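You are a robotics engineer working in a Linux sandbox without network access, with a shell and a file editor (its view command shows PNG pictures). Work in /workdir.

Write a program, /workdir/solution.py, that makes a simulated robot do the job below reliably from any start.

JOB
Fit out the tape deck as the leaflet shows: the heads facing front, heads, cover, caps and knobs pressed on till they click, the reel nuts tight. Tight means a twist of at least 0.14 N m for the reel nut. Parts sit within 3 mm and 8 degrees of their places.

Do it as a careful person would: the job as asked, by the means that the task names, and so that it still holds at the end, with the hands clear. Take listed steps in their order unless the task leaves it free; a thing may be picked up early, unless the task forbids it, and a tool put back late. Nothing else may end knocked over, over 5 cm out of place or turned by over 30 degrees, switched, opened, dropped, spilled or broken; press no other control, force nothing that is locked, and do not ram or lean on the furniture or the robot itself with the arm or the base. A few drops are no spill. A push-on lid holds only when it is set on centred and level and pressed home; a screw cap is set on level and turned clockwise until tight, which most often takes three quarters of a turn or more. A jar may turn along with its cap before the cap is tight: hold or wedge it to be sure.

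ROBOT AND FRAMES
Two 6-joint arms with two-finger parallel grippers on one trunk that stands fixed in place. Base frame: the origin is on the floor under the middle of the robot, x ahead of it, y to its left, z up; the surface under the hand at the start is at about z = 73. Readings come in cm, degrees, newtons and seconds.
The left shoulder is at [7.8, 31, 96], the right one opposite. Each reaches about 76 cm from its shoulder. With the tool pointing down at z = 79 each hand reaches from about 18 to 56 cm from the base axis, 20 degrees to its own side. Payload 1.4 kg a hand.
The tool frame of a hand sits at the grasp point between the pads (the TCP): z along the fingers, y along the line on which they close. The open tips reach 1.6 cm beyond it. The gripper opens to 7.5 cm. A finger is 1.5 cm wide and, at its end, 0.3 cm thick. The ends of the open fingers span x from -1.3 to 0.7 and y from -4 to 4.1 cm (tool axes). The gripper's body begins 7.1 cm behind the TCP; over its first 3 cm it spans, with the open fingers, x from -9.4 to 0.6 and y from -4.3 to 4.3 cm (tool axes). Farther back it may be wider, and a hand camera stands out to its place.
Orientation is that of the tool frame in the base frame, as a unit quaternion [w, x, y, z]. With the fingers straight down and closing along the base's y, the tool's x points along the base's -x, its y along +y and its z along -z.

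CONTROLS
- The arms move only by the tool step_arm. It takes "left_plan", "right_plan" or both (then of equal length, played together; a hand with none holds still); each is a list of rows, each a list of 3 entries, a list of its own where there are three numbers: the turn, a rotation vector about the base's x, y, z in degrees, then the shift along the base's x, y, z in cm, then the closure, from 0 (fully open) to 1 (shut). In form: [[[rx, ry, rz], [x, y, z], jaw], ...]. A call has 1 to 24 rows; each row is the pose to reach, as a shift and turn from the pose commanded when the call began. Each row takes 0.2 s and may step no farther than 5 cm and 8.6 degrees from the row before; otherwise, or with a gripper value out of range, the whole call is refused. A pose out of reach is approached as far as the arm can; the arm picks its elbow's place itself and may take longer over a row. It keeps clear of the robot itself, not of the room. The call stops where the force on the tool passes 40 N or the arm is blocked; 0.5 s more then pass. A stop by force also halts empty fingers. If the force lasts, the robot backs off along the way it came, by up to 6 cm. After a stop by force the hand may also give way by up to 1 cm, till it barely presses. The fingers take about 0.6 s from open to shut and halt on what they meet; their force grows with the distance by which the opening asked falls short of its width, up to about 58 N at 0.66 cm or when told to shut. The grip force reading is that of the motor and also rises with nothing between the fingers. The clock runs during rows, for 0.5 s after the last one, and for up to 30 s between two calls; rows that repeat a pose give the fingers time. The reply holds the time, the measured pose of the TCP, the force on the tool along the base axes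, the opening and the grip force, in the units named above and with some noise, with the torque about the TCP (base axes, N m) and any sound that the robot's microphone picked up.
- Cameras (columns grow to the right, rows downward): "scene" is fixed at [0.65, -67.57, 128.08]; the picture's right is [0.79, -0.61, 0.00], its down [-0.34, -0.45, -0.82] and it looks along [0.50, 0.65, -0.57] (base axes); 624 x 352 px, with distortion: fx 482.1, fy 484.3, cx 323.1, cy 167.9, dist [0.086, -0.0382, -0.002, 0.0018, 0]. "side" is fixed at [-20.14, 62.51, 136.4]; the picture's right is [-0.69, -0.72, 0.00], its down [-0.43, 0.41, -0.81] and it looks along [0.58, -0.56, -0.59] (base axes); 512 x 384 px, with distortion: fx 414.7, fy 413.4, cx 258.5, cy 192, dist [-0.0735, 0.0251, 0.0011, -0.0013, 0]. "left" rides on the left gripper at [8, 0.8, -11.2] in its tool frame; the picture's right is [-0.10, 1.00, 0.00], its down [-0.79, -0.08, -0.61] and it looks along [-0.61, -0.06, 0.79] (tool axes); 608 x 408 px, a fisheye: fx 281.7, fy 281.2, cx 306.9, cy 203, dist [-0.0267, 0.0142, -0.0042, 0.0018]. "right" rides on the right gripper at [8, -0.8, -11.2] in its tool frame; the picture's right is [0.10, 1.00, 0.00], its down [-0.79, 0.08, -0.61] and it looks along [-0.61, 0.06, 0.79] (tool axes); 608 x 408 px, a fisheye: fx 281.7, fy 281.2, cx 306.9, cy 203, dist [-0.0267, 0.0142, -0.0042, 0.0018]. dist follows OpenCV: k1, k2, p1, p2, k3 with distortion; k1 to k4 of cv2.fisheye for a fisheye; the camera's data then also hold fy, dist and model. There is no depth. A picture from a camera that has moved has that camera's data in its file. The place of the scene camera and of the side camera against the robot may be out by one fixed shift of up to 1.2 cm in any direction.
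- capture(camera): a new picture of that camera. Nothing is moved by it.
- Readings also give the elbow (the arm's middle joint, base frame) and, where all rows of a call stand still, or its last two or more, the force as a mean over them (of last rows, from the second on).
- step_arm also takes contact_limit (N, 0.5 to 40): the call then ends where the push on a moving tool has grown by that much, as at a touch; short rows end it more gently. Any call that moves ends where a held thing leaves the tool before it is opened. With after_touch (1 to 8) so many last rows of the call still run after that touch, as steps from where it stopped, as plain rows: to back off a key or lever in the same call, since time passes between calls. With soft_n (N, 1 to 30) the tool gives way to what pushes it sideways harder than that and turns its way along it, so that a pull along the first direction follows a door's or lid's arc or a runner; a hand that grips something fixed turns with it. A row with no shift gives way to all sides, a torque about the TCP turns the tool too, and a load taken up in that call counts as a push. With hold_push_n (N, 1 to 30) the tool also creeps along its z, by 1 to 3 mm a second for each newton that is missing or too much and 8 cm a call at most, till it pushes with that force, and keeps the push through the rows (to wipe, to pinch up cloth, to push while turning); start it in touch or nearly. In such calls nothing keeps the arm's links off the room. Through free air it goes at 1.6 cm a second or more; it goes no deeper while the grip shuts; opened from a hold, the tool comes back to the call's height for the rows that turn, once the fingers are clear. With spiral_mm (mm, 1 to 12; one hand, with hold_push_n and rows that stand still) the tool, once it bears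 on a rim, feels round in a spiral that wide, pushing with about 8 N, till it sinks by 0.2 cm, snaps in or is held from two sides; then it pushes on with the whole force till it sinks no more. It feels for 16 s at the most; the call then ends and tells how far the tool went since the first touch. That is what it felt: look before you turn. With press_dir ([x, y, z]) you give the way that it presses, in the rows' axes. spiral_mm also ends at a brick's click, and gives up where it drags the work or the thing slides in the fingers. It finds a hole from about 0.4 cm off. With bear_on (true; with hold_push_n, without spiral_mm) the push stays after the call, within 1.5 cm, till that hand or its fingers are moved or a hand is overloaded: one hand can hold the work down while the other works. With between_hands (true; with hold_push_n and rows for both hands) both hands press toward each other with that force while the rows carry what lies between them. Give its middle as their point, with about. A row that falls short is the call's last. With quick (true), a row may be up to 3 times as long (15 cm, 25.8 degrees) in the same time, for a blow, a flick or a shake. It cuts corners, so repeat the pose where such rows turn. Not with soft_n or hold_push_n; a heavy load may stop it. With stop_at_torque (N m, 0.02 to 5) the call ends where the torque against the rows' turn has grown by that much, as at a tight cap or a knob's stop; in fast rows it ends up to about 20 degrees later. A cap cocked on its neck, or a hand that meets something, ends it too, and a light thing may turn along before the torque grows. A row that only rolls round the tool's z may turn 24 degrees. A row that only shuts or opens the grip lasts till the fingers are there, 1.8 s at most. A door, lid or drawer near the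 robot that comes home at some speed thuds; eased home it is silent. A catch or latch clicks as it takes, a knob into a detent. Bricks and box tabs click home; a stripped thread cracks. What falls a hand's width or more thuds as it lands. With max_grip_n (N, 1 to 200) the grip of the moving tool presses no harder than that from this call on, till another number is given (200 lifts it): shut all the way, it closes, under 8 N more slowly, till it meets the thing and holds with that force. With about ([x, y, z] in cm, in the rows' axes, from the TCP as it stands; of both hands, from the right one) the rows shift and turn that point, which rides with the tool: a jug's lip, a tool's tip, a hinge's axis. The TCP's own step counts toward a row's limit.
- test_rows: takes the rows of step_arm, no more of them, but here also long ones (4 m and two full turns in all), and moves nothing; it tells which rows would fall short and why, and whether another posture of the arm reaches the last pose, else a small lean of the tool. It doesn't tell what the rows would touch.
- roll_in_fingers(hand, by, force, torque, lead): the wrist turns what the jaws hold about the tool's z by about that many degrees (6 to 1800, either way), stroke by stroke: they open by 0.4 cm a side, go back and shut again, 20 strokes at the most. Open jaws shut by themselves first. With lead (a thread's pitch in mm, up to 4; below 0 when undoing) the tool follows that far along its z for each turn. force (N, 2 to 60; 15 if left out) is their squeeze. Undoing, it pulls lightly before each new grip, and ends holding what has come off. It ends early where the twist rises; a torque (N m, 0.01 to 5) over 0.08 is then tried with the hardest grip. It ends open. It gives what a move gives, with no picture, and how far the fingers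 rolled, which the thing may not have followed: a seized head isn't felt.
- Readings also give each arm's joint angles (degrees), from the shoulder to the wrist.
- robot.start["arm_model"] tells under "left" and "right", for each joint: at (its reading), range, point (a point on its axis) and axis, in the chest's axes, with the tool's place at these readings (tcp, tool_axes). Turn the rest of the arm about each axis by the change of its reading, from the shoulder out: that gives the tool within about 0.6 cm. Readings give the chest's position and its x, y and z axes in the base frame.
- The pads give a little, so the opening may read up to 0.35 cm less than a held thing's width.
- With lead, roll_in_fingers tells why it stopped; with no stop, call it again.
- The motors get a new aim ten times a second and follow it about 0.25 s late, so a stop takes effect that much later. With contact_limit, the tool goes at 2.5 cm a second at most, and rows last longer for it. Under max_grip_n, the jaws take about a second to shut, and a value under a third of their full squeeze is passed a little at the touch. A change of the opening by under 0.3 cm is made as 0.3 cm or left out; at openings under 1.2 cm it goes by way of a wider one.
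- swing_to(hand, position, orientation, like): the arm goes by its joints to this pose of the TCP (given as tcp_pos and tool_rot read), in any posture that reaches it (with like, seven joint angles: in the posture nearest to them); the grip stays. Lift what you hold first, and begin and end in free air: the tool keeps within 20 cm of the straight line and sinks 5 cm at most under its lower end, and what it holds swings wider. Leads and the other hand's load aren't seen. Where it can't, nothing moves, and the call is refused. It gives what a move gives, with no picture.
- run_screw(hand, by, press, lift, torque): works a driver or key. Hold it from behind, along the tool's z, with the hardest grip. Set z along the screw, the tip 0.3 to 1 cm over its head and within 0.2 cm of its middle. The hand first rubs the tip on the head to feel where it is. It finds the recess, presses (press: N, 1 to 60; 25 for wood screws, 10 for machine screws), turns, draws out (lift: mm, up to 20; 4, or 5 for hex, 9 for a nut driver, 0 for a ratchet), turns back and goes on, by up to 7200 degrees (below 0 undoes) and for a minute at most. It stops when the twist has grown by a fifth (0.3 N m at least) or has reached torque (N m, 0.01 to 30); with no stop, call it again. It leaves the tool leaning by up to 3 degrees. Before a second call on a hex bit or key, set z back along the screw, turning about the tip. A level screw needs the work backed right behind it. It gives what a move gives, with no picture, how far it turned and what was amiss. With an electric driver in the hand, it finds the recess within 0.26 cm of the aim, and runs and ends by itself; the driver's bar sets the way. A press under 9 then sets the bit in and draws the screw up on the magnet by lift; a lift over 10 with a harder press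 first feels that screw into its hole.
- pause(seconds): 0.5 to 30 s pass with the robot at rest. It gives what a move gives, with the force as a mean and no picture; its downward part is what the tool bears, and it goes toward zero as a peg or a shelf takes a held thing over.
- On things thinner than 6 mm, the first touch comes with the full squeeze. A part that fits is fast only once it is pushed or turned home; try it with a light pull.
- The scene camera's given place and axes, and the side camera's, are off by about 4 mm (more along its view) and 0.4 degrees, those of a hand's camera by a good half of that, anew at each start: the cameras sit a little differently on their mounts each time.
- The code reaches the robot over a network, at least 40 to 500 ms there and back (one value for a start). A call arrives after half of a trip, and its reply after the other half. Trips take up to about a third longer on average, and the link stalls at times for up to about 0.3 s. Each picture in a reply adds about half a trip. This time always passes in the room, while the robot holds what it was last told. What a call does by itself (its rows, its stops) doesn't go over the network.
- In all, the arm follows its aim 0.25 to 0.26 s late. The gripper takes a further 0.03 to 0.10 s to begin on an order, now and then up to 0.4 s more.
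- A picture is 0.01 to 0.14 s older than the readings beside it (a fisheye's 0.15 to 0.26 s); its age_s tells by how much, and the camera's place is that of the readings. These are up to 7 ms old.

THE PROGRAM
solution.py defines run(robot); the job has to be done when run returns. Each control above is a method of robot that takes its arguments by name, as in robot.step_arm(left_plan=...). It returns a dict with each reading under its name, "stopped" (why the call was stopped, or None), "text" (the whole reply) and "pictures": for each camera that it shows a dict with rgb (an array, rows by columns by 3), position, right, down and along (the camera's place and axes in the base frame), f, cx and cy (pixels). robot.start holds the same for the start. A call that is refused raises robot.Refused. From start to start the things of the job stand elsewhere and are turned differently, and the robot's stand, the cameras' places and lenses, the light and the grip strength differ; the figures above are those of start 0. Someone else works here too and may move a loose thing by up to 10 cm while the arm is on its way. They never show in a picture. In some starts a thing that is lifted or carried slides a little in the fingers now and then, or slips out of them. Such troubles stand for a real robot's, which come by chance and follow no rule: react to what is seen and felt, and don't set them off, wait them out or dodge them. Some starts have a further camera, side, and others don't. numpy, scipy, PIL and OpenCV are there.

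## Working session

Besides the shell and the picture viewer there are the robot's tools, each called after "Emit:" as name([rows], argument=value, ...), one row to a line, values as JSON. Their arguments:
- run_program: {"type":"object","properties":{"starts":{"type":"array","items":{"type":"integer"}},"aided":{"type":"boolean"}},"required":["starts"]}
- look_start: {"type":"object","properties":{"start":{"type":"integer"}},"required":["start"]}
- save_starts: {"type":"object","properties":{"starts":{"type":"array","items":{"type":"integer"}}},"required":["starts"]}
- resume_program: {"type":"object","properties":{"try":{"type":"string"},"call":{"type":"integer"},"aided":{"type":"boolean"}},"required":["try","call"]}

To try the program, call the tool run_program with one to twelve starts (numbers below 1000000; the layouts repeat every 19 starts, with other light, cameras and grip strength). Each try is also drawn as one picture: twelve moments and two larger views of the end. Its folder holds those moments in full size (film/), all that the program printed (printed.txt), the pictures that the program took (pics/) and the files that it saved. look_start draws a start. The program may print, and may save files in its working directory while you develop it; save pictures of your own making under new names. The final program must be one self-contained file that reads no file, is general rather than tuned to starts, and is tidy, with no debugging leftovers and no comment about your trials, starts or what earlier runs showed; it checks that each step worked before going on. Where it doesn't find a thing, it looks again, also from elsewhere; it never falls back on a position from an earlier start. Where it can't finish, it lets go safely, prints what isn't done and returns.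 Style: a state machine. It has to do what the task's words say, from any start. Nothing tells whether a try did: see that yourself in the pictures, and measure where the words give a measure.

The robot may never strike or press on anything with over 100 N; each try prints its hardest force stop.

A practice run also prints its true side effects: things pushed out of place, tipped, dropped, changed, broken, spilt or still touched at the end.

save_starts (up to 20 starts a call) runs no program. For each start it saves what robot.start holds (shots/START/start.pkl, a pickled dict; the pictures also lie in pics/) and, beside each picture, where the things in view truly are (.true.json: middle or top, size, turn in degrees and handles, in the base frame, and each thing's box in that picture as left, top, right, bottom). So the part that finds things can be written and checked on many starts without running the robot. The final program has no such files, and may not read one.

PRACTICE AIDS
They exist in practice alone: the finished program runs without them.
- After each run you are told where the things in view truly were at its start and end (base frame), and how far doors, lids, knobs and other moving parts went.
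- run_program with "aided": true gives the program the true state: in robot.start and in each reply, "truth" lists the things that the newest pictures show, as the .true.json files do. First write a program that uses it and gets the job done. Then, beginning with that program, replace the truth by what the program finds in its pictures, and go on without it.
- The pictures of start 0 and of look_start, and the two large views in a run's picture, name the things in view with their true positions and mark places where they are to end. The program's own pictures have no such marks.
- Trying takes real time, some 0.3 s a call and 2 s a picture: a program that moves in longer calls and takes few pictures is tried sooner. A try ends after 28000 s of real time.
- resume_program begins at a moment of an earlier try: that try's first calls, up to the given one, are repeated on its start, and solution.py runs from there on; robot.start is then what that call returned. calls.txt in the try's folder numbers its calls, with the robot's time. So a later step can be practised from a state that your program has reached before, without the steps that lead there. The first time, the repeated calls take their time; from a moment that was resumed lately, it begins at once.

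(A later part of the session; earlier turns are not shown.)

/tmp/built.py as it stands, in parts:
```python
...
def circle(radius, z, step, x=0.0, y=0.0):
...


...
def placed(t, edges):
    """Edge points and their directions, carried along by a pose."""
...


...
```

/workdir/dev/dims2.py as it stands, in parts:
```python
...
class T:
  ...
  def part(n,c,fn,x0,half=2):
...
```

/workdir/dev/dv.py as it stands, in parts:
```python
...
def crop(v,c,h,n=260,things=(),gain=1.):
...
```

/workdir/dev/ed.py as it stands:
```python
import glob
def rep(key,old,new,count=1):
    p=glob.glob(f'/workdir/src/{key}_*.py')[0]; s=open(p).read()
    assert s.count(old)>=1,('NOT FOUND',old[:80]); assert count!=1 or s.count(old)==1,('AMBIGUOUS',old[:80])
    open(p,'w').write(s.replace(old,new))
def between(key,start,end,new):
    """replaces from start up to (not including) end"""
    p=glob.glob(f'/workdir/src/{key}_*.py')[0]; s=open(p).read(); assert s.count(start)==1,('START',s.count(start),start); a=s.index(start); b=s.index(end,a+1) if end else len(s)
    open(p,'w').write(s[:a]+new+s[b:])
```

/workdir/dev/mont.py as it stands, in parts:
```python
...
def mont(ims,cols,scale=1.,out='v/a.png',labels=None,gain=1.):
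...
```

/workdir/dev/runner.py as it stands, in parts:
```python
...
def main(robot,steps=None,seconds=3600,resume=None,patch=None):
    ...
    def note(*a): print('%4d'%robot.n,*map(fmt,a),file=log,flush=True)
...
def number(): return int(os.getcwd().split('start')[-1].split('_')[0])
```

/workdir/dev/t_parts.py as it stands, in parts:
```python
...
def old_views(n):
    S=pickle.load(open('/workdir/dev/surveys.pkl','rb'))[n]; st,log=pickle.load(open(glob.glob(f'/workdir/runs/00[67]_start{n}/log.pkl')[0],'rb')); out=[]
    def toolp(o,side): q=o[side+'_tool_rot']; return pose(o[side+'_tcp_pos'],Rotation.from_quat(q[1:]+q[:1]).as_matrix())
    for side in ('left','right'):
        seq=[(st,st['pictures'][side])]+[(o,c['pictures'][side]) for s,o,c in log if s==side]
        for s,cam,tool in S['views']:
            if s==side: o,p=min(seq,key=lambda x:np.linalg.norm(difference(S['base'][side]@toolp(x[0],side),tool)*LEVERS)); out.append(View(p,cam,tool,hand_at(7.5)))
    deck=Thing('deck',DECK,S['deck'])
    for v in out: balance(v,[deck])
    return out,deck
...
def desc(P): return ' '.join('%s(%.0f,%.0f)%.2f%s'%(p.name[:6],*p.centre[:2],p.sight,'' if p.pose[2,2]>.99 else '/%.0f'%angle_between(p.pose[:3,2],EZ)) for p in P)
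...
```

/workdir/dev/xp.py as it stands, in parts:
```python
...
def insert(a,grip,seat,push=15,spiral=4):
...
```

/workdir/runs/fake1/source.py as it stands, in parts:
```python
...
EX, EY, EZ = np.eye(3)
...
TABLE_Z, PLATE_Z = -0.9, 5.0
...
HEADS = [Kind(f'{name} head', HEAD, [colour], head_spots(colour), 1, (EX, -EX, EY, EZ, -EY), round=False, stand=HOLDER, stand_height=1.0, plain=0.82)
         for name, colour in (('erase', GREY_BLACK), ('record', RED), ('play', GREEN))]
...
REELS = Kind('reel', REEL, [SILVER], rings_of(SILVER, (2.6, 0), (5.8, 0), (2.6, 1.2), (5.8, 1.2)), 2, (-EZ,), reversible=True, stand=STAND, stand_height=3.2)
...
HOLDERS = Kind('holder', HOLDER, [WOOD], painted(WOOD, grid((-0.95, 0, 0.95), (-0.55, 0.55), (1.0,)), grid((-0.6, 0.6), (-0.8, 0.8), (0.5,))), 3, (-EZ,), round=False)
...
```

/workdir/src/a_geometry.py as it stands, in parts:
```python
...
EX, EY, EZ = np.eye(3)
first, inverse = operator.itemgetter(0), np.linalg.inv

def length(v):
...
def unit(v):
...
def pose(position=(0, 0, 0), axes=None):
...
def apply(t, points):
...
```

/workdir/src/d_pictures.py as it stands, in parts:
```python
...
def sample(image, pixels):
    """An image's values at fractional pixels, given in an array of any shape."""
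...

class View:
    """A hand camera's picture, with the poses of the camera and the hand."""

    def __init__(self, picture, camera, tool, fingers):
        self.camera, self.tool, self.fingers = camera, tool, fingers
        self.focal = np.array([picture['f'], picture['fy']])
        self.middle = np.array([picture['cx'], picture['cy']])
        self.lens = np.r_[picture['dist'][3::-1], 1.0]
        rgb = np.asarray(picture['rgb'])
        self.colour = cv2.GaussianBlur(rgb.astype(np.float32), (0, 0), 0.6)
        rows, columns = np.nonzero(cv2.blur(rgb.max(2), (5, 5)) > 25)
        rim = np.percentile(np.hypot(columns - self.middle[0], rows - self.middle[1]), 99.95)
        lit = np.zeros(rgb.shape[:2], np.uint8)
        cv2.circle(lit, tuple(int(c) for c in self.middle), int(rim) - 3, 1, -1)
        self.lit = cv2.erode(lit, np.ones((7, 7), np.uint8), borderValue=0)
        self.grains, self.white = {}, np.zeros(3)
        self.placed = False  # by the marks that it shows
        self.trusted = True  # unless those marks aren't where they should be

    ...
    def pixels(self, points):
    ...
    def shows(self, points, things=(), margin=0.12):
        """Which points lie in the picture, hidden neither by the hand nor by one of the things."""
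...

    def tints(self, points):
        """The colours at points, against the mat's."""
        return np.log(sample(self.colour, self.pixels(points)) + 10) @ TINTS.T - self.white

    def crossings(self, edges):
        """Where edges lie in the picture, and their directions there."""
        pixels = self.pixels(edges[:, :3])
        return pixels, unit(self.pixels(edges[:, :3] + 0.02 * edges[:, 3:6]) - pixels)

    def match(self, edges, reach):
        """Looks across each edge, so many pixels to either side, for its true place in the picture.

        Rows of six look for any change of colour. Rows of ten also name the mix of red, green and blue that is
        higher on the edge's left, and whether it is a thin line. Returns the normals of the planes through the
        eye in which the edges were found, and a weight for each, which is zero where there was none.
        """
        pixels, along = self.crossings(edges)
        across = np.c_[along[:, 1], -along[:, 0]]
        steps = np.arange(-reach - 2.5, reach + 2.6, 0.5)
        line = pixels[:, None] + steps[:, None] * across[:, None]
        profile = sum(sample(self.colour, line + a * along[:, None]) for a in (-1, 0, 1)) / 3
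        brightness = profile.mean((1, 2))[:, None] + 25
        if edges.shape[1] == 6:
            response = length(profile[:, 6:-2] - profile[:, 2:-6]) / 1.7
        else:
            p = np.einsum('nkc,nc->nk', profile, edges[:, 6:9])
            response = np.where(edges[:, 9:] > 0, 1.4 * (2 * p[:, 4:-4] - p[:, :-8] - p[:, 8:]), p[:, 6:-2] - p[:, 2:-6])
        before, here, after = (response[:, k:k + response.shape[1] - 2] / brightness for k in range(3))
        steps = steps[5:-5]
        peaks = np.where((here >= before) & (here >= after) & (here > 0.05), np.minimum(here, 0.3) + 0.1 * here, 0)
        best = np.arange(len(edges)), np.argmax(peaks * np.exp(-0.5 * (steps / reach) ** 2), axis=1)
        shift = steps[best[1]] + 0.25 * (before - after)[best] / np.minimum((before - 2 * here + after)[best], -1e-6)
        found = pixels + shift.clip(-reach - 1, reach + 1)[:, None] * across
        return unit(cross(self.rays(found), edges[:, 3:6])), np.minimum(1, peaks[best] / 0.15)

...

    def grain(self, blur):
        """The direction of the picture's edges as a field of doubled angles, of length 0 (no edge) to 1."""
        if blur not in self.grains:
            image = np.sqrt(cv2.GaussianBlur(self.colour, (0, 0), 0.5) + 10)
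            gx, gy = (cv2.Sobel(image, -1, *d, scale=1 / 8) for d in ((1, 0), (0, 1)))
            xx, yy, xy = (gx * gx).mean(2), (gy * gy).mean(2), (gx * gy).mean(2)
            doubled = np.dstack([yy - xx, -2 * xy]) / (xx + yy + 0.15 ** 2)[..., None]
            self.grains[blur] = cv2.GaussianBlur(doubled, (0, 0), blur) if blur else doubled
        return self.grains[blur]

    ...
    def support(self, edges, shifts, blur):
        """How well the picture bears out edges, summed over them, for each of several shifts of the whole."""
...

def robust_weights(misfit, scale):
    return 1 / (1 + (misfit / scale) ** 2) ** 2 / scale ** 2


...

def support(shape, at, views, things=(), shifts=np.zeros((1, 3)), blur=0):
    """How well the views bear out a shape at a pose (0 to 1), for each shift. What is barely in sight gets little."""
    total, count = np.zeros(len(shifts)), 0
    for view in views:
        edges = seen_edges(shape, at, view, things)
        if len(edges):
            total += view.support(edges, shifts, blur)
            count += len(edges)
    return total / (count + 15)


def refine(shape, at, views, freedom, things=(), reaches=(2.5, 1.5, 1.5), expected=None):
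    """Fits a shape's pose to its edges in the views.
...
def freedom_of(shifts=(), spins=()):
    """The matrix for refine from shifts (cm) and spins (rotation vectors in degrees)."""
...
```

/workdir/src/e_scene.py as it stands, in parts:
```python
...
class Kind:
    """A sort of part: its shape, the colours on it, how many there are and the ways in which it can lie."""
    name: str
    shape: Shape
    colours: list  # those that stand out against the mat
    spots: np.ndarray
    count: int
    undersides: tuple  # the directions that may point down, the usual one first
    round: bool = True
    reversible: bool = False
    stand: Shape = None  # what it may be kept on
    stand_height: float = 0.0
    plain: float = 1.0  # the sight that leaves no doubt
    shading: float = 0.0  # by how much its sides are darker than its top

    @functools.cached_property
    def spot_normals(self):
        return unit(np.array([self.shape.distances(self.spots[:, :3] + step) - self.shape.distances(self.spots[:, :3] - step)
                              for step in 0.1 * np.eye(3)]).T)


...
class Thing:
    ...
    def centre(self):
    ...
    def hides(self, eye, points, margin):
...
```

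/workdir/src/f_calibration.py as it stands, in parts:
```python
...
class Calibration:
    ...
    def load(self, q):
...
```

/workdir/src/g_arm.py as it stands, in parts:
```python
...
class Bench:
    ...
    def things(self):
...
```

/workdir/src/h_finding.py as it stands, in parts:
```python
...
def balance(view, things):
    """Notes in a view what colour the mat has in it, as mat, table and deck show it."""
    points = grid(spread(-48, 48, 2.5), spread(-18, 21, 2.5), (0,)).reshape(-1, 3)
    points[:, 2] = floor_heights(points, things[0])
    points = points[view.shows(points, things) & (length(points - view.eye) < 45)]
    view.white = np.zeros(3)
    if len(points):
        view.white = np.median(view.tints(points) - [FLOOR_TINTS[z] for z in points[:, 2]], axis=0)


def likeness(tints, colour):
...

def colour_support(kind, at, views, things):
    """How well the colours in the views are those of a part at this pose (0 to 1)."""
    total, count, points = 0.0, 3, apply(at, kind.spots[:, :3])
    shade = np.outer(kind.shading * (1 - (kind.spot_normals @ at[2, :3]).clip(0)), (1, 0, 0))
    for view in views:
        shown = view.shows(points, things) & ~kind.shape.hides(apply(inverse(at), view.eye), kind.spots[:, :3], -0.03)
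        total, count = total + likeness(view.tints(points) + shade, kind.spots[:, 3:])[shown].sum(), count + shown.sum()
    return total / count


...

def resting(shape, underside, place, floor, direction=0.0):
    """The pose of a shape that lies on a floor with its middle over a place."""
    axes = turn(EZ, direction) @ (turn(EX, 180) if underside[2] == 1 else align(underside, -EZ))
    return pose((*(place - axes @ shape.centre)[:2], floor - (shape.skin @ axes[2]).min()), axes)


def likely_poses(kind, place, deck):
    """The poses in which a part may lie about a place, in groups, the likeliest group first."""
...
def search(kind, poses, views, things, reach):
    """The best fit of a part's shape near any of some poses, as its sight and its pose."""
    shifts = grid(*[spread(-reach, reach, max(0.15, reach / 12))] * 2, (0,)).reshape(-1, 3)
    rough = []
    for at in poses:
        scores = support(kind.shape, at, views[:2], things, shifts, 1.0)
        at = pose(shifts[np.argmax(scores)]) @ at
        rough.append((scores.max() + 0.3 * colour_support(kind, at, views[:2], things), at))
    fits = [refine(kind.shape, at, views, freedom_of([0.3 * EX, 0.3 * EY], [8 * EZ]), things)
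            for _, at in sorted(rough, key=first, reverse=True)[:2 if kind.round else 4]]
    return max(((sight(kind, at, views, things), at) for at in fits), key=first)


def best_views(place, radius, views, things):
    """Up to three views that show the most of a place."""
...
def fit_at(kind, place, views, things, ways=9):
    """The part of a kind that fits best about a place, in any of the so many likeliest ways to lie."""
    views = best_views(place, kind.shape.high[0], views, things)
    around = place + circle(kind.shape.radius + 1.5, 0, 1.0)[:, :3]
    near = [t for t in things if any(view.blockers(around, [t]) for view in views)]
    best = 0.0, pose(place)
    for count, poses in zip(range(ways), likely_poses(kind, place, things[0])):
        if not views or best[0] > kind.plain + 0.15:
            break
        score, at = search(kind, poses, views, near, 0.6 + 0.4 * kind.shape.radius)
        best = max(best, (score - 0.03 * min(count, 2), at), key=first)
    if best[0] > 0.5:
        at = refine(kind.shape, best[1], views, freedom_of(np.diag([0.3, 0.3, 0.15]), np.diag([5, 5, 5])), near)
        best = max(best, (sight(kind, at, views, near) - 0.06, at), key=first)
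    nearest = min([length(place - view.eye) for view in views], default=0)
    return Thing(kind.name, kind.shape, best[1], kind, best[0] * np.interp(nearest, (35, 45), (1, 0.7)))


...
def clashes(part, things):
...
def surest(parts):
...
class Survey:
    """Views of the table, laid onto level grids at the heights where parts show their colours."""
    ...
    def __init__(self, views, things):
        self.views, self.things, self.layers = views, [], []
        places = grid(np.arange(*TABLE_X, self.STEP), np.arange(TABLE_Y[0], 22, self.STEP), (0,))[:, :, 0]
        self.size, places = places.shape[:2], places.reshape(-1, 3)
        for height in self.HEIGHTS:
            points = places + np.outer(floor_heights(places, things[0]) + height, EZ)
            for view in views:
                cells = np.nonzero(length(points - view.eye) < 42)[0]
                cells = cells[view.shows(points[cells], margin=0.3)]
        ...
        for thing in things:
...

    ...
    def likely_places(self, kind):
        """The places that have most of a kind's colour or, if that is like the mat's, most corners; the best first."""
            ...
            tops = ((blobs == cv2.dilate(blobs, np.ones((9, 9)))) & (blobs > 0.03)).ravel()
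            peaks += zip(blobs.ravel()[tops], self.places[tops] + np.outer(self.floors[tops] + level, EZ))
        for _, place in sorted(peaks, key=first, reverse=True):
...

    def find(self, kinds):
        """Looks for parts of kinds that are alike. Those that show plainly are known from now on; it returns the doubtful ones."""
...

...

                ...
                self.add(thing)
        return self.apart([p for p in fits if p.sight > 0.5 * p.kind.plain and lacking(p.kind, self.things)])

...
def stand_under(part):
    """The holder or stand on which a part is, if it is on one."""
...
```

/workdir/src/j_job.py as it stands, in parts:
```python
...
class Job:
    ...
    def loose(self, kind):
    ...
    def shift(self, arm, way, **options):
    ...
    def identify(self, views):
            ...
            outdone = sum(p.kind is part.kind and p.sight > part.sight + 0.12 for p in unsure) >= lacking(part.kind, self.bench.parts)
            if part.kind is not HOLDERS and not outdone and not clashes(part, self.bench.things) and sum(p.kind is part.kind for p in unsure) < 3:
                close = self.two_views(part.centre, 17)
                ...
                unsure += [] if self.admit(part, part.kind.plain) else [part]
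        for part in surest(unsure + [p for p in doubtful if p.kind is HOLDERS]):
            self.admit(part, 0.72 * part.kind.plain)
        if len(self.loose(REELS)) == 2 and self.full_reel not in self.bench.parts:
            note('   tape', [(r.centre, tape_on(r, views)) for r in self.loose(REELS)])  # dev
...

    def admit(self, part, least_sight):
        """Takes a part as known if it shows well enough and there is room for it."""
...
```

View /workdir/v/a.png

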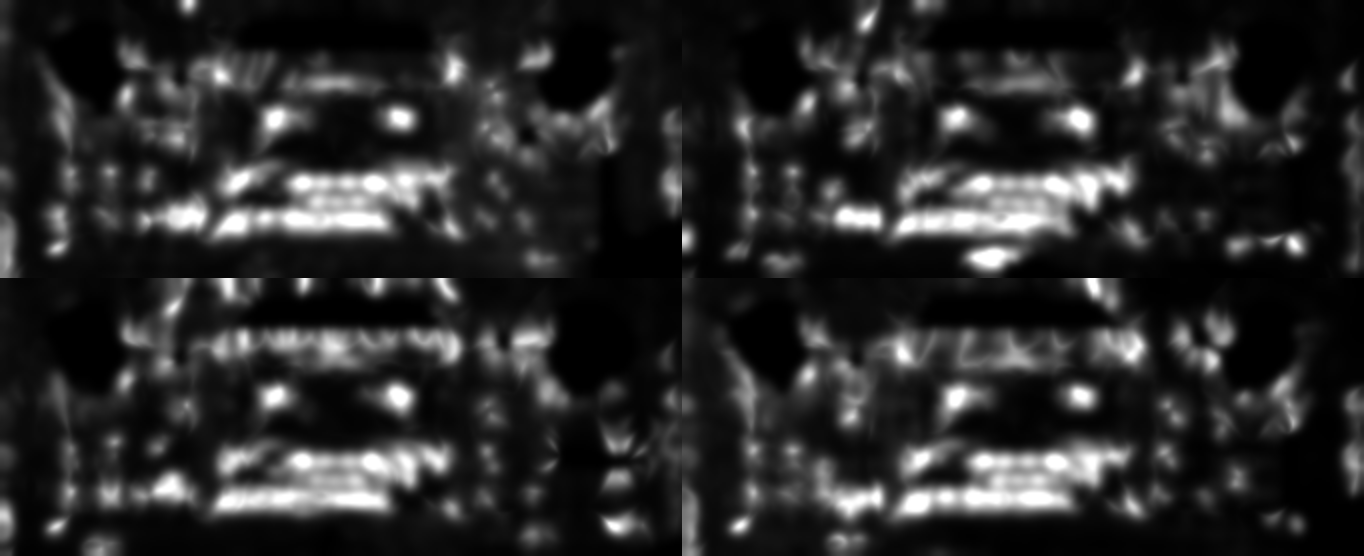

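```bash
cd /workdir/dev; cat > /tmp/e1.py <<'E'
import sys; sys.path.insert(0,'/workdir/dev')
from ed import *
rep('h','''            peaks += zip(blobs.ravel()[tops], ''','''            peaks += zip(blobs.ravel()[tops] / np.where(self.floors[tops] > 0, 2.5, 1), ''')
rep('h','''search(kind, poses, views, near, 0.6 + 0.4 * kind.shape.radius)''','''search(kind, poses, views, near, 0.6 + 0.4 * kind.shape.radius if kind.colours else 2.0)''')
E
python /tmp/e1.py; python f10.py;  python t_parts.py 0 9 16 2 | cut -c1-600
```

```text
0 [(6, array([-22.4, -11.1,   2.4])), (10, array([-23.3, -11.4,   1.2])), (15, array([-20.9, -10.5,   1.2]))]
erase (-22,-11)1.09 [18, 29] [0.52] 0.6241643165779934
9 [(2, array([-25.7, -10.5,   1.2])), (10, array([-23.3, -10.8,   1.2])), (11, array([-24.2, -11.7,   2.4]))]
erase (-25,-10)0.78/90 [20, 30] [0.4] 0.41581277251902327
16 [(6, array([-25.7,  -9.9,   1.2]))]
erase (-24,-9)0.79/90 [21, 30] [0.36] 0.5916441595682385
0 10 14s guide (-27,3)1.19 capsta(24,-6)1.10 holder(-28,-11)1.16 play h(-34,-11)1.02 record(-25,-10)1.00/90 erase (-22,-11)1.09 
   lacking [] 
9 10 48s cap(-27,-6)1.20 guide (-35,-17)1.18/28 capsta(34,-14)1.23 record(-28,-11)1.14 play h(-34,-11)1.07 
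   lacking ['guide roller', 'holder', 'erase head'] guide (-3,-17)0.89 guide (-21,14)0.65/28 guide (-22,-11)0.63 guide (18,14)0.62/28 guide (-28,14)0.62/28 guide (-41,-14)0.53/28 guide (-22,20)0.51 guide (-16,22)0.51 holder(-22,-11)0.86 holder(51,12)0.64 holder(42,-15)0.61 holder(-51,-8)0.53 holder(-51,-10)0.51 erase (-25,-10)0.78/90 erase (-42,-15)0.61 erase (-3,-17)0.50/90
16 10 49s cap(-26,-3)1.17 pinch (31,-16)1.01/28 guide (-35,-18)1.21 capsta(23,-5)1.12 holder(-22,-11)1.06 record(-28,-11)1.20 
   lacking ['holder', 'play head', 'erase head'] holder(-51,-8)0.60 holder(-52,-9)0.54 play h(-34,-11)0.92 erase (-9,19)0.79/84 erase (-34,-11)0.76 erase (9,19)0.75/88 erase (-25,-10)0.61/91 erase (43,-16)0.60 erase (-35,-19)0.51 erase (29,11)0.50 erase (15,21)0.49
2 10 33s knob(-40,-5)1.19 knob(-34,-5)1.17 guide (-25,-17)1.12 capsta(30,1)1.23 record(-28,-11)1.22 play h(-34,-11)1.18 erase (-24,-12)1.03/90 
   lacking ['holder'] holder(-22,-11)0.75
```

```bash
cd /workdir/dev; cat > /tmp/e1.py <<'E'
import sys; sys.path.insert(0,'/workdir/dev')
from ed import *
between('d','    def tints(self, points):','    def crossings(','''    def tints(self, points):
        """The colours at points, against the mat's."""
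        return self.tints_at(self.pixels(points))

    def tints_at(self, pixels):
        return np.log(sample(self.colour, pixels) + 10) @ TINTS.T - self.white

    def shifted(self, points, shifts):
        """About where some points that lie close together show, for each of several shifts of them all."""
        middle = points.mean(0)
        return self.pixels(points) + (self.pixels(middle + shifts) - self.pixels(middle))[:, None]

''')
between('d','''        pixels, along = self.crossings(edges)
        middle =''','def robust_weights','''        along = self.crossings(edges)[1]
        doubled = np.c_[along[:, 0] ** 2 - along[:, 1] ** 2, 2 * along[:, 0] * along[:, 1]]
        return np.einsum('snc,nc->s', sample(self.grain(blur), self.shifted(edges[:, :3], shifts)), doubled)


''')
rep('d','things=(), shifts=np.zeros((1, 3)), blur=0','things=(), shifts=NO_SHIFT, blur=0')
rep('a','''first, inverse =''','''NO_SHIFT = np.zeros((1, 3))
first, inverse =''')
between('h','def colour_support(','def resting(','''def colour_support(kind, at, views, things, shifts=NO_SHIFT):
    """How well the colours in the views are those of a part at this pose (0 to 1), for each shift."""
    total, count, points = np.zeros(len(shifts)), 3, apply(at, kind.spots[:, :3])
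    shade = np.outer(kind.shading * (1 - (kind.spot_normals @ at[2, :3]).clip(0)), (1, 0, 0))
    for view in views:
        shown = view.shows(points, things) & ~kind.shape.hides(apply(inverse(at), view.eye), kind.spots[:, :3], -0.03)
        if shown.any():
            total += likeness(view.tints_at(view.shifted(points[shown], shifts)) + shade[shown], kind.spots[shown, 3:]).sum(1)
            count += shown.sum()
    return total / count


def sights(kind, at, views, things, shifts, blur):
    """How surely the views show a part at this pose, by its edges and its colours, for each shift."""
    edges = support(kind.shape, at, views, things, shifts, blur).clip(0)
    return edges + np.sqrt(edges * colour_support(kind, at, views, things, shifts))


def sight(kind, at, views, things):
    return sights(kind, at, views, things, NO_SHIFT, 0)[0]


''')
rep('h','''        scores = support(kind.shape, at, views[:2], things, shifts, 1.0)
        at = pose(shifts[np.argmax(scores)]) @ at
        rough.append((scores.max() + 0.3 * colour_support(kind, at, views[:2], things), at))
''','''        scores = sights(kind, at, views[:2], things, shifts, 1.0)
        rough.append((scores.max(), pose(shifts[np.argmax(scores)]) @ at))
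''')
rep('h','''np.arange(TABLE_Y[0], 22, self.STEP)''','''np.arange(TABLE_Y[0], 18, self.STEP)''')
E
python /tmp/e1.py; python f10.py;  (python t_parts.py 0 9 16 2 013_start95 > /tmp/o1 & python t_parts.py 7 18 13 3 013_start96 >/tmp/o2; wait); cat /tmp/o1 /tmp/o2 | cut -c1-500
```

```text
0 [(5, array([-22.4, -11.1,   2.4])), (9, array([-23.3, -11.4,   1.2])), (14, array([-20.9, -10.5,   1.2]))]
erase (-22,-11)1.09 [18, 29] [0.52] [0.62]
9 [(2, array([-25.7, -10.5,   1.2])), (10, array([-23.3, -10.8,   1.2])), (11, array([-24.2, -11.7,   2.4]))]
erase (-25,-10)0.78/90 [20, 30] [0.4] [0.42]
16 [(4, array([-25.7,  -9.9,   1.2]))]
erase (-24,-9)0.80/90 [21, 30] [0.36] [0.59]
0 10 12s guide (-27,3)1.19 capsta(24,-6)1.10 holder(-28,-11)1.16 play h(-34,-11)1.02 record(-25,-10)1.00/90 erase (-22,-11)1.09 
   lacking [] 
9 10 56s cap(-27,-6)1.20 guide (-35,-17)1.18/28 capsta(34,-14)1.23 record(-28,-11)1.14 play h(-34,-11)1.07 
   lacking ['guide roller', 'holder', 'erase head'] guide (-3,-17)0.89 guide (-21,14)0.66/28 guide (-22,-11)0.63 guide (-27,14)0.62/28 guide (18,14)0.62/28 guide (-41,-14)0.53/28 holder(-22,-11)0.86 holder(51,12)0.64 holder(42,-15)0.61 holder(-51,-8)0.53 holder(-51,-10)0.51 erase (-25,-10)0.78/90 erase (-42,-14)0.61 erase (-3,-17)0.50/90
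16 10 50s cap(-26,-3)1.17 pinch (31,-16)1.01/28 guide (-35,-18)1.21 capsta(23,-5)1.11 holder(-22,-11)1.06 record(-28,-11)1.17 
   lacking ['holder', 'play head', 'erase head'] holder(-51,-8)0.60 holder(-52,-9)0.54 play h(-34,-11)0.92 play h(45,13)0.73/90 erase (-34,-11)0.76 erase (-25,-10)0.62/91 erase (43,-16)0.60 erase (39,-4)0.56/90 erase (30,12)0.51/89 erase (-35,-19)0.51
2 10 36s knob(-40,-5)1.19 knob(-34,-5)1.17 guide (-25,-17)1.12 capsta(30,1)1.23 record(-28,-11)1.22 play h(-34,-11)1.18 erase (-24,-12)1.03/90 
   lacking ['holder'] holder(-22,-11)0.75
013_start95 10 19s knob(-34,-5)1.12 capsta(24,-6)1.24 holder(-28,-11)1.14 play h(-34,-11)1.12 record(-25,-10)1.00/90 erase (-22,-11)1.09 
   lacking ['guide roller'] guide (31,-17)0.95/28 guide (-41,13)0.94/90 guide (-41,-14)0.57/28 guide (29,14)0.53/28 guide (-23,13)0.53/28 guide (-28,13)0.53/28 guide (16,-11)0.50 holder(-41,14)0.63 holder(-52,-17)0.62 holder(-52,-7)0.54 holder(-49,-20)0.53 holder(50,-20)0.50
7 10 18s record(-28,-14)1.16/90 play h(-34,-11)1.09 erase (-22,-11)0.99 
   lacking ['guide roller', 'holder'] guide (-28,-11)0.68 guide (-36,-17)0.65/28 guide (18,14)0.60/28 guide (16,-11)0.58 guide (30,14)0.56/28 guide (-41,-14)0.55/28 guide (-17,-12)0.53 guide (21,14)0.52/28 guide (36,-14)0.51 holder(-28,-11)0.94 holder(51,13)0.56 holder(-51,-7)0.56 holder(-42,-14)0.53 holder(-51,-10)0.52
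18 10 25s cover(40,-7)1.10 cap(22,-11)1.24 guide (42,-18)1.02 capsta(44,3)1.09 holder(-34,-11)1.19 record(-28,-11)1.17 erase (-22,-11)1.05 
   lacking ['cap', 'pinch roller', 'guide roller', 'play head'] cap(28,-11)0.65 cap(34,-12)0.62/180 pinch (44,8)0.91/24 guide (-25,13)0.80/28 guide (28,13)0.70/28 guide (-22,-10)0.62 guide (-21,13)0.61/28 guide (-34,-11)0.61 guide (42,13)0.59/28 guide (16,-11)0.58 guide (-41,-17)0.57/28 holder(-53,-8)0.66 holder(-42,-14)0.55 holder(-51,-7)0.54 play h(-32,-9)0.82/92 play h(42,17)0.64/90
13 10 17s reel t(27,-5)1.19 cap(29,-11)1.21 guide (10,-17)1.04/25 capsta(25,-15)1.04 holder(-28,-11)1.21 record(-26,-11)1.02/90 play h(-34,-11)1.02 erase (-22,-11)1.03 
   lacking ['pinch roller'] pinch (44,5)0.89/25 holder(42,-9)0.53
3 10 18s capsta(27,-2)1.21 record(-28,-11)1.28 play h(-34,-11)1.07 erase (-22,-11)1.09 
   lacking ['guide roller'] guide (9,-16)0.93/28 guide (-24,12)0.65/28 guide (-20,14)0.64/28 guide (-28,14)0.61/28 guide (19,14)0.59/32 guide (29,14)0.59/28 guide (16,-11)0.57 guide (-17,-12)0.56 guide (-41,-14)0.54/28 holder(42,-15)0.65 holder(51,12)0.59 holder(-51,-7)0.56 holder(-51,-10)0.55
013_start96 10 15s capsta(23,-15)1.14 record(-28,-11)1.18 play h(-34,-11)1.12 erase (-22,-11)1.03 
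   lacking [] holder(-42,14)0.86 holder(-42,-15)0.76 holder(48,-20)0.68 holder(20,-15)0.66 holder(42,11)0.60 holder(42,14)0.57 holder(-42,13)0.57
```

```bash
cd /workdir/dev; cat > /tmp/e1.py <<'E'
import sys; sys.path.insert(0,'/workdir/dev')
from ed import *
between('d','    def grain(self, blur):','    @functools.cached_property','''    def mute(self, edges):
        """Takes edges that are known to be there out of the grain."""
        edges = edges[self.shows(edges[:, :3])]
        ends = [self.pixels(edges[:, :3] + side * edges[:, 3:6]) for side in (-0.35, 0.35)]
        for a, b, direction in zip(*np.round(ends).astype(int), doubled(unit(ends[1] - ends[0]))):
            cv2.line(self.muted, a, b, direction, 4)

    def grain(self, blur):
        """The direction of the picture's edges as a field of doubled angles, of length 0 (no edge) to 1."""
        if blur not in self.grains:
            image = np.sqrt(cv2.GaussianBlur(self.colour, (0, 0), 0.5) + 10)
            gx, gy = (cv2.Sobel(image, -1, *d, scale=1 / 8) for d in ((1, 0), (0, 1)))
            xx, yy, xy = (gx * gx).mean(2), (gy * gy).mean(2), (gx * gy).mean(2)
            field = np.dstack([yy - xx, -2 * xy]) / (xx + yy + 0.15 ** 2)[..., None]
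            field *= 1 - np.sum(unit(field) * self.muted, axis=2, keepdims=True).clip(0) ** 4
            self.grains[blur] = cv2.GaussianBlur(field, (0, 0), blur) if blur else field
        return self.grains[blur]

''')
between('d','''        along = self.crossings(edges)[1]
''','def robust_weights','''        return np.einsum('snc,nc->s', sample(self.grain(blur), self.shifted(edges[:, :3], shifts)), doubled(self.crossings(edges)[1]))


''')
rep('d','''class View:''','''def doubled(directions):
    """Directions in a picture with their angles doubled, so that opposite ones are the same."""
    x, y = directions.T
    return np.c_[x * x - y * y, 2 * x * y]


class View:''')
rep('d','''        self.grains, self.white = {}, np.zeros(3)
''','''        self.grains, self.muted, self.white = {}, np.zeros((*rgb.shape[:2], 2), np.float32), np.zeros(3)
''')
rep('h','''    """Notes in a view what colour the mat has in it, as mat, table and deck show it."""
''','''    """Notes in a view where the mat's rim is in it and what colour the mat has, as mat, table and deck show it."""
    view.mute(np.vstack([MAT_RIM, MAT_EDGE, placed(pose(TABLE_Z * EZ), MAT_EDGE)]))
''')
E
python /tmp/e1.py; (python t_parts.py 0 9 16 2 013_start95 17 > /tmp/o1 & python t_parts.py 7 18 13 3 013_start96 5 11 >/tmp/o2; wait); cat /tmp/o1 /tmp/o2 | cut -c1-500; python - <<'E'
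import json,glob
for n in (7,18):
    T=json.load(open(glob.glob(f'/workdir/shots/{n}/pics/*scene*true.json')[0])); T=T if isinstance(T,list) else T.get('things',T)
    print(n,[t for t in T if 'guide' in str(t)])
E
```

```text
0 10 17s guide (31,-17)1.24 guide (-27,3)1.19 capsta(24,-6)1.10 holder(-28,-11)1.16 play h(-34,-11)1.02 record(-25,-10)1.00/90 erase (-22,-11)1.15 
   lacking [] 
9 10 58s cover(40,-7)1.24 reel t(-24,10)1.22 cap(-27,-6)1.20 guide (-35,-17)1.11/28 capsta(34,-14)1.21 record(-28,-11)1.14 play h(-34,-11)1.07 
   lacking ['guide roller', 'holder', 'erase head'] guide (-3,-17)0.84 guide (-22,-11)0.63 holder(-22,-11)0.86 holder(51,12)0.64 holder(-51,-8)0.53 holder(-51,-10)0.51 erase (-25,-10)0.78/90 erase (-22,9)0.49
16 10 60s cap(-26,-3)1.17 guide (-35,-18)1.21 capsta(23,-5)1.11 holder(-22,-11)1.06 record(-28,-11)1.17 
   lacking ['pinch roller', 'holder', 'play head', 'erase head'] pinch (31,-16)0.97/28 holder(-51,-8)0.60 holder(-52,-9)0.54 holder(31,-16)0.51 play h(-34,-11)0.92 play h(45,13)0.73/90 erase (-34,-11)0.76 erase (-35,-19)0.73 erase (-25,-10)0.62/91 erase (43,-16)0.60 erase (31,-17)0.51/90
2 10 35s knob(-40,-5)1.19 knob(-34,-5)1.17 guide (-25,-17)1.09 capsta(30,1)1.23 record(-28,-11)1.22 play h(-34,-11)1.18 erase (-24,-12)1.03/90 
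   lacking ['holder'] holder(-22,-11)0.75
013_start95 10 20s knob(-34,-5)1.07 capsta(24,-6)1.24 holder(-28,-11)1.14 play h(-34,-11)1.12 record(-25,-10)1.00/90 erase (-22,-11)1.09 
   lacking ['guide roller'] guide (31,-17)0.90/28 guide (16,-11)0.50 holder(-48,-20)0.72 holder(48,-20)0.70 holder(-52,-17)0.62 holder(-52,-7)0.54 holder(-49,-20)0.53 holder(50,-20)0.50
17 8 64s cover(40,-7)1.17 cap(-28,-4)1.25 guide (30,-18)1.24 knob(-34,-5)1.22 knob(-40,-5)1.22 knob(-40,-11)1.11 capsta(23,-14)1.01 
   lacking ['guide roller', 'holder', 'play head', 'record head', 'erase head'] guide (-40,-16)0.78/28 guide (-22,-11)0.60 guide (16,-11)0.53 holder(-52,-8)0.71 play h(43,16)0.75/93 play h(-34,-10)0.67 record(-25,-11)0.55/90 erase (-22,-11)0.86 erase (30,-19)0.77 erase (-34,-11)0.52
7 10 21s record(-28,-14)1.16/90 play h(-34,-11)1.09 erase (-22,-11)0.99 
   lacking ['guide roller', 'holder'] guide (-28,-11)0.68 guide (16,-11)0.58 guide (-37,-18)0.53/28 guide (-17,-12)0.53 holder(-28,-11)0.94 holder(51,13)0.56 holder(-51,-7)0.56 holder(-51,-10)0.52
18 10 37s cap(22,-11)1.24 guide (42,-18)1.02 holder(-34,-11)1.19 record(-28,-11)1.17 erase (-22,-11)1.05 
   lacking ['cap', 'pinch roller', 'guide roller', 'capstan sleeve', 'play head'] cap(28,-11)0.65 cap(34,-12)0.62/180 pinch (44,8)0.88/24 guide (-34,-11)0.64 guide (-22,-10)0.62 guide (16,-11)0.58 capsta(44,3)0.94 holder(-53,-8)0.66 holder(-51,-7)0.54 play h(-32,-9)0.82/92 play h(42,17)0.64/90
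13 10 24s reel t(27,-5)1.19 cap(29,-11)1.21 holder(-28,-11)1.21 record(-26,-11)1.02/90 play h(-34,-11)1.02 erase (-22,-11)1.03 
   lacking ['pinch roller', 'guide roller', 'capstan sleeve'] pinch (44,5)0.86/25 guide (10,-17)0.97/25 guide (-28,-11)0.69 guide (-16,-12)0.61/90 capsta(25,-15)0.99 capsta(45,5)0.50/28
3 10 20s capsta(27,-2)1.21 record(-28,-11)1.28 play h(-34,-11)1.07 erase (-22,-11)1.09 
   lacking ['guide roller'] guide (9,-16)0.80/28 guide (16,-11)0.57 guide (-17,-12)0.57 holder(51,12)0.59 holder(-51,-7)0.56 holder(-51,-10)0.55
013_start96 10 14s capsta(23,-15)1.08 record(-28,-11)1.18 play h(-34,-11)1.12 erase (-22,-11)1.03 
   lacking [] holder(48,-20)0.68 holder(-48,-20)0.56
5 10 16s cover(40,-7)1.21 reel n(-23,3)1.24 cap(21,-12)1.10 pinch (35,-16)1.18/28 guide (21,-17)1.20 capsta(32,1)1.19 record(-28,-11)1.22 play h(-34,-11)1.17 erase (-22,-11)1.07 
   lacking [] 
11 10 23s cover(40,-7)1.15 cap(29,-10)1.21 record(-28,-11)1.24 play h(-34,-8)1.04/90 erase (-22,-11)1.16 
   lacking ['guide roller', 'capstan sleeve'] guide (15,-16)0.95/28 guide (-22,-10)0.54 capsta(32,-13)0.83/28 holder(-51,-7)0.55
7 [{'name': 'guide roller', 'centre': [36.6, 29.3, 74.1], 'size': [2.4, 2.4, 1.6], 'yaw': 91.0, 'tilt': 90, 'foot_top_z': [72.5, 75.7], 'box': [152, 160, 162, 171]}, {'name': 'guide roller', 'centre': [49.9, -29.5, 74.7], 'size': [2.4, 2.4, 1.6], 'yaw': -90.0, 'tilt': 0, 'foot_top_z': [73.9, 75.5], 'box': [356, 225, 371, 240]}]
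18 [{'name': 'guide roller', 'centre': [32.0, 52.6, 74.1], 'size': [2.4, 2.4, 1.6], 'yaw': 95.0, 'tilt': 90, 'foot_top_z': [72.5, 75.7], 'box': [270, 294, 288, 315]}, {'name': 'guide roller', 'centre': [31.8, -30.0, 73.8], 'size': [2.4, 2.4, 1.6], 'yaw': -128.0, 'tilt': 0, 'foot_top_z': [73.0, 74.6], 'box': [454, 154, 464, 161]}]
```

```bash
cd /workdir/dev; cat > f10.py <<'E'
from f9 import *
ims=[]; kind=GUIDE_ROLLERS
for a,c in [('7',(-36.6,-17.8,.2)),('18',(-39.9,-17.4,.2)),('3',(9,-16,.2)),('9',(-3,-17,.2))]:
    views,deck=old_views(int(a)); S=Survey(views,[deck]); [S.find(k) for k in LOOK_ALIKES[:6]]; things=S.things;  c=np.array(c,float); V=best_views(c,1,views,things)
    P=S.likely_places(kind); print(a,[(i,p.round(1)) for i,p in enumerate(P) if length((p-c)[:2])<2.5])
    R=[search(kind,P,V,things,1.3) for P in likely_poses(kind,c,things[0])]; print([(round(s,2),at[2,:3].round(1).tolist()) for s,at in R])
    t=fit_at(kind,c,views,things); print(desc([t]),t.centre,[round(length(v.eye-c)) for v in V],support(kind.shape,t.pose,V,things),colour_support(t.kind,t.pose,V,things))
    ims+=[crop(v,t.centre,3.5,200,[t]*k,gain=1.6) for v in (V*3)[:2] for k in (0,1)]
mont(ims,8,1,'/workdir/v/a.png')
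E
python f10.py
```

```text
7 [(7, array([-36.5, -17.4,   0.3]))]
[(0.54, [0.0, 0.0, 1.0]), (0.53, [-1.0, 0.0, 0.0])]
guide (-36,-17)0.47 [-35.99 -17.25  -0.1 ] [39] [0.23] [0.38]
18 [(6, array([-40.1, -17.4,   0.3]))]
[(0.47, [0.0, 0.0, 1.0]), (0.76, [-1.0, 0.0, 0.0])]
guide (-40,-17)0.52/90 [-39.82 -17.25   0.27] [18] [0.24] [0.39]
3 [(6, array([  9.4, -16.5,   0.3]))]
[(0.94, [-0.5, 0.0, 0.9]), (0.53, [-1.0, 0.0, 0.0])]
guide (9,-16)0.94/28 [  9.47 -16.39   0.35] [35, 40, 25] [0.46] [0.5]
9 [(2, array([ -2.9, -16.2,   0.3]))]
[(1.07, [0.0, 0.0, 1.0]), (0.6, [-1.0, 0.0, 0.0])]
guide (-3,-17)0.84 [ -3.03 -16.82  -0.1 ] [42, 48, 57] [0.53] [0.55]
```

View /workdir/v/a.png

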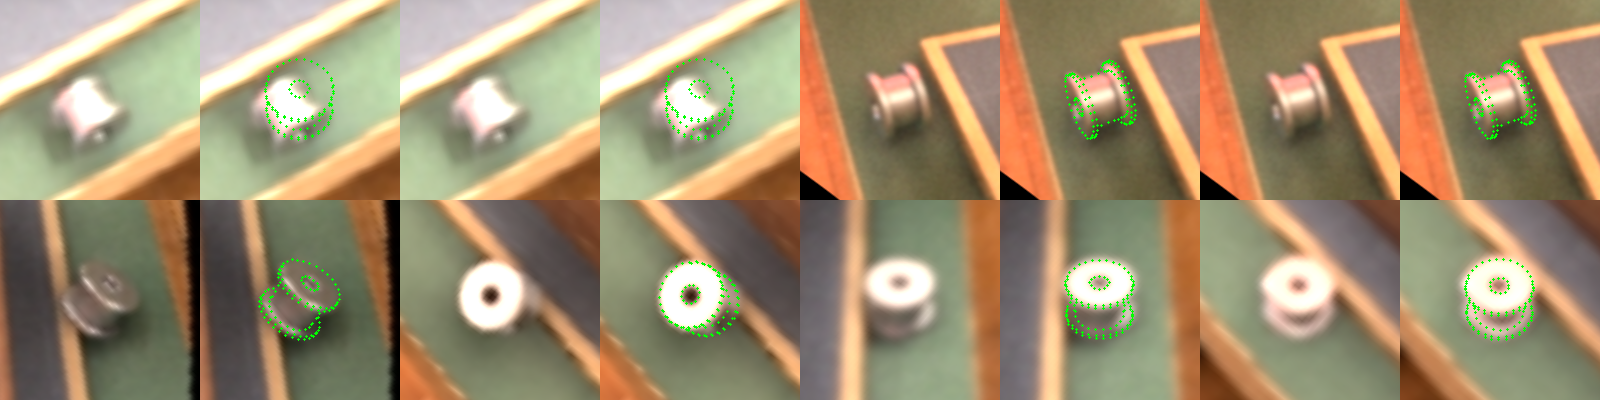

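```bash
cd /workdir/dev; cat > /tmp/e1.py <<'E'
import sys; sys.path.insert(0,'/workdir/dev')
from ed import *
rep('h','''    fits = [refine(kind.shape, at, views, freedom_of([0.3 * EX, 0.3 * EY], [8 * EZ]), things)
            for _, at in sorted(rough, key=first, reverse=True)[:2 if kind.round else 4]]
    return max(((sight(kind, at, views, things), at) for at in fits), key=first)''','''    rough = [at for _, at in sorted(rough, key=first, reverse=True)[:2 if len(poses) < 8 else 5]]
    fits = [refine(kind.shape, at, views, freedom_of([0.3 * EX, 0.3 * EY], [8 * EZ]), things) for at in rough]
    return max(((sight(kind, at, views, things), at) for at in fits), key=first)''')
rep('h','''p.sight > 0.5 * p.kind.plain and lacking''','''p.sight > 0.45 * p.kind.plain and lacking''')
between('j','''        for part in surest(unsure + [p''','''        if len(self.loose(REELS)) == 2''','''        for part in surest(unsure):
            self.admit(part, (0.72 if self.searches < 2 else 0.6) * part.kind.plain)
        for head in [p for p in self.bench.parts if p.kind in HEADS and p not in self.seated and not stand_under(p)]:
            around = apply(pose((*head.centre[:2], 0.5)), circle(3.0, 0, 1.5)[:, :3])
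            holder = surest(fit_at(HOLDERS, place, views, self.bench.things) for place in around if not head.centre[2] > PLATE_Z)
            note('   holder', [(h.centre, h.sight) for h in holder[:1]])  # dev
            self.bench.parts += [h for h in holder[:1] if h.sight > 0.65 and not clashes(h, [t for t in self.bench.parts if t is not head])]
''')
rep('j','''            if part.kind is not HOLDERS and not outdone''','''            if part.kind is not HOLDERS and not outdone''')
E
python /tmp/e1.py; python f10.py; cat > ../solution.py <<'E'
import sys; sys.path.insert(0,'/workdir/dev')
import runner
def run(robot):
    n=runner.number()
    steps={116:lambda s:s[:3], 113:lambda s:s[:3], 115:lambda s:s[2:6], 117:lambda s:s[5:]}[n]
    runner.main(robot,steps,1500)
E
(nohup python fake.py 1 's[3:]' > ../runs/fake1.out 2>&1 &)
```

```text
7 [(7, array([-36.5, -17.4,   0.3]))]
[(0.54, [0.0, 0.0, 1.0]), (0.53, [-1.0, 0.0, 0.0])]
guide (-36,-17)0.47 [-35.99 -17.25  -0.1 ] [39] [0.23] [0.38]
18 [(6, array([-40.1, -17.4,   0.3]))]
[(0.47, [0.0, 0.0, 1.0]), (0.76, [-1.0, 0.0, 0.0])]
guide (-40,-17)0.52/90 [-39.82 -17.25   0.27] [18] [0.24] [0.39]
3 [(6, array([  9.4, -16.5,   0.3]))]
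[(0.94, [-0.5, 0.0, 0.9]), (0.53, [-1.0, 0.0, 0.0])]
guide (9,-16)0.94/28 [  9.47 -16.39   0.35] [35, 40, 25] [0.46] [0.5]
9 [(2, array([ -2.9, -16.2,   0.3]))]
[(1.07, [0.0, 0.0, 1.0]), (0.62, [-1.0, 0.0, 0.0])]
guide (-3,-17)0.84 [ -3.03 -16.82  -0.1 ] [42, 48, 57] [0.53] [0.55]
```

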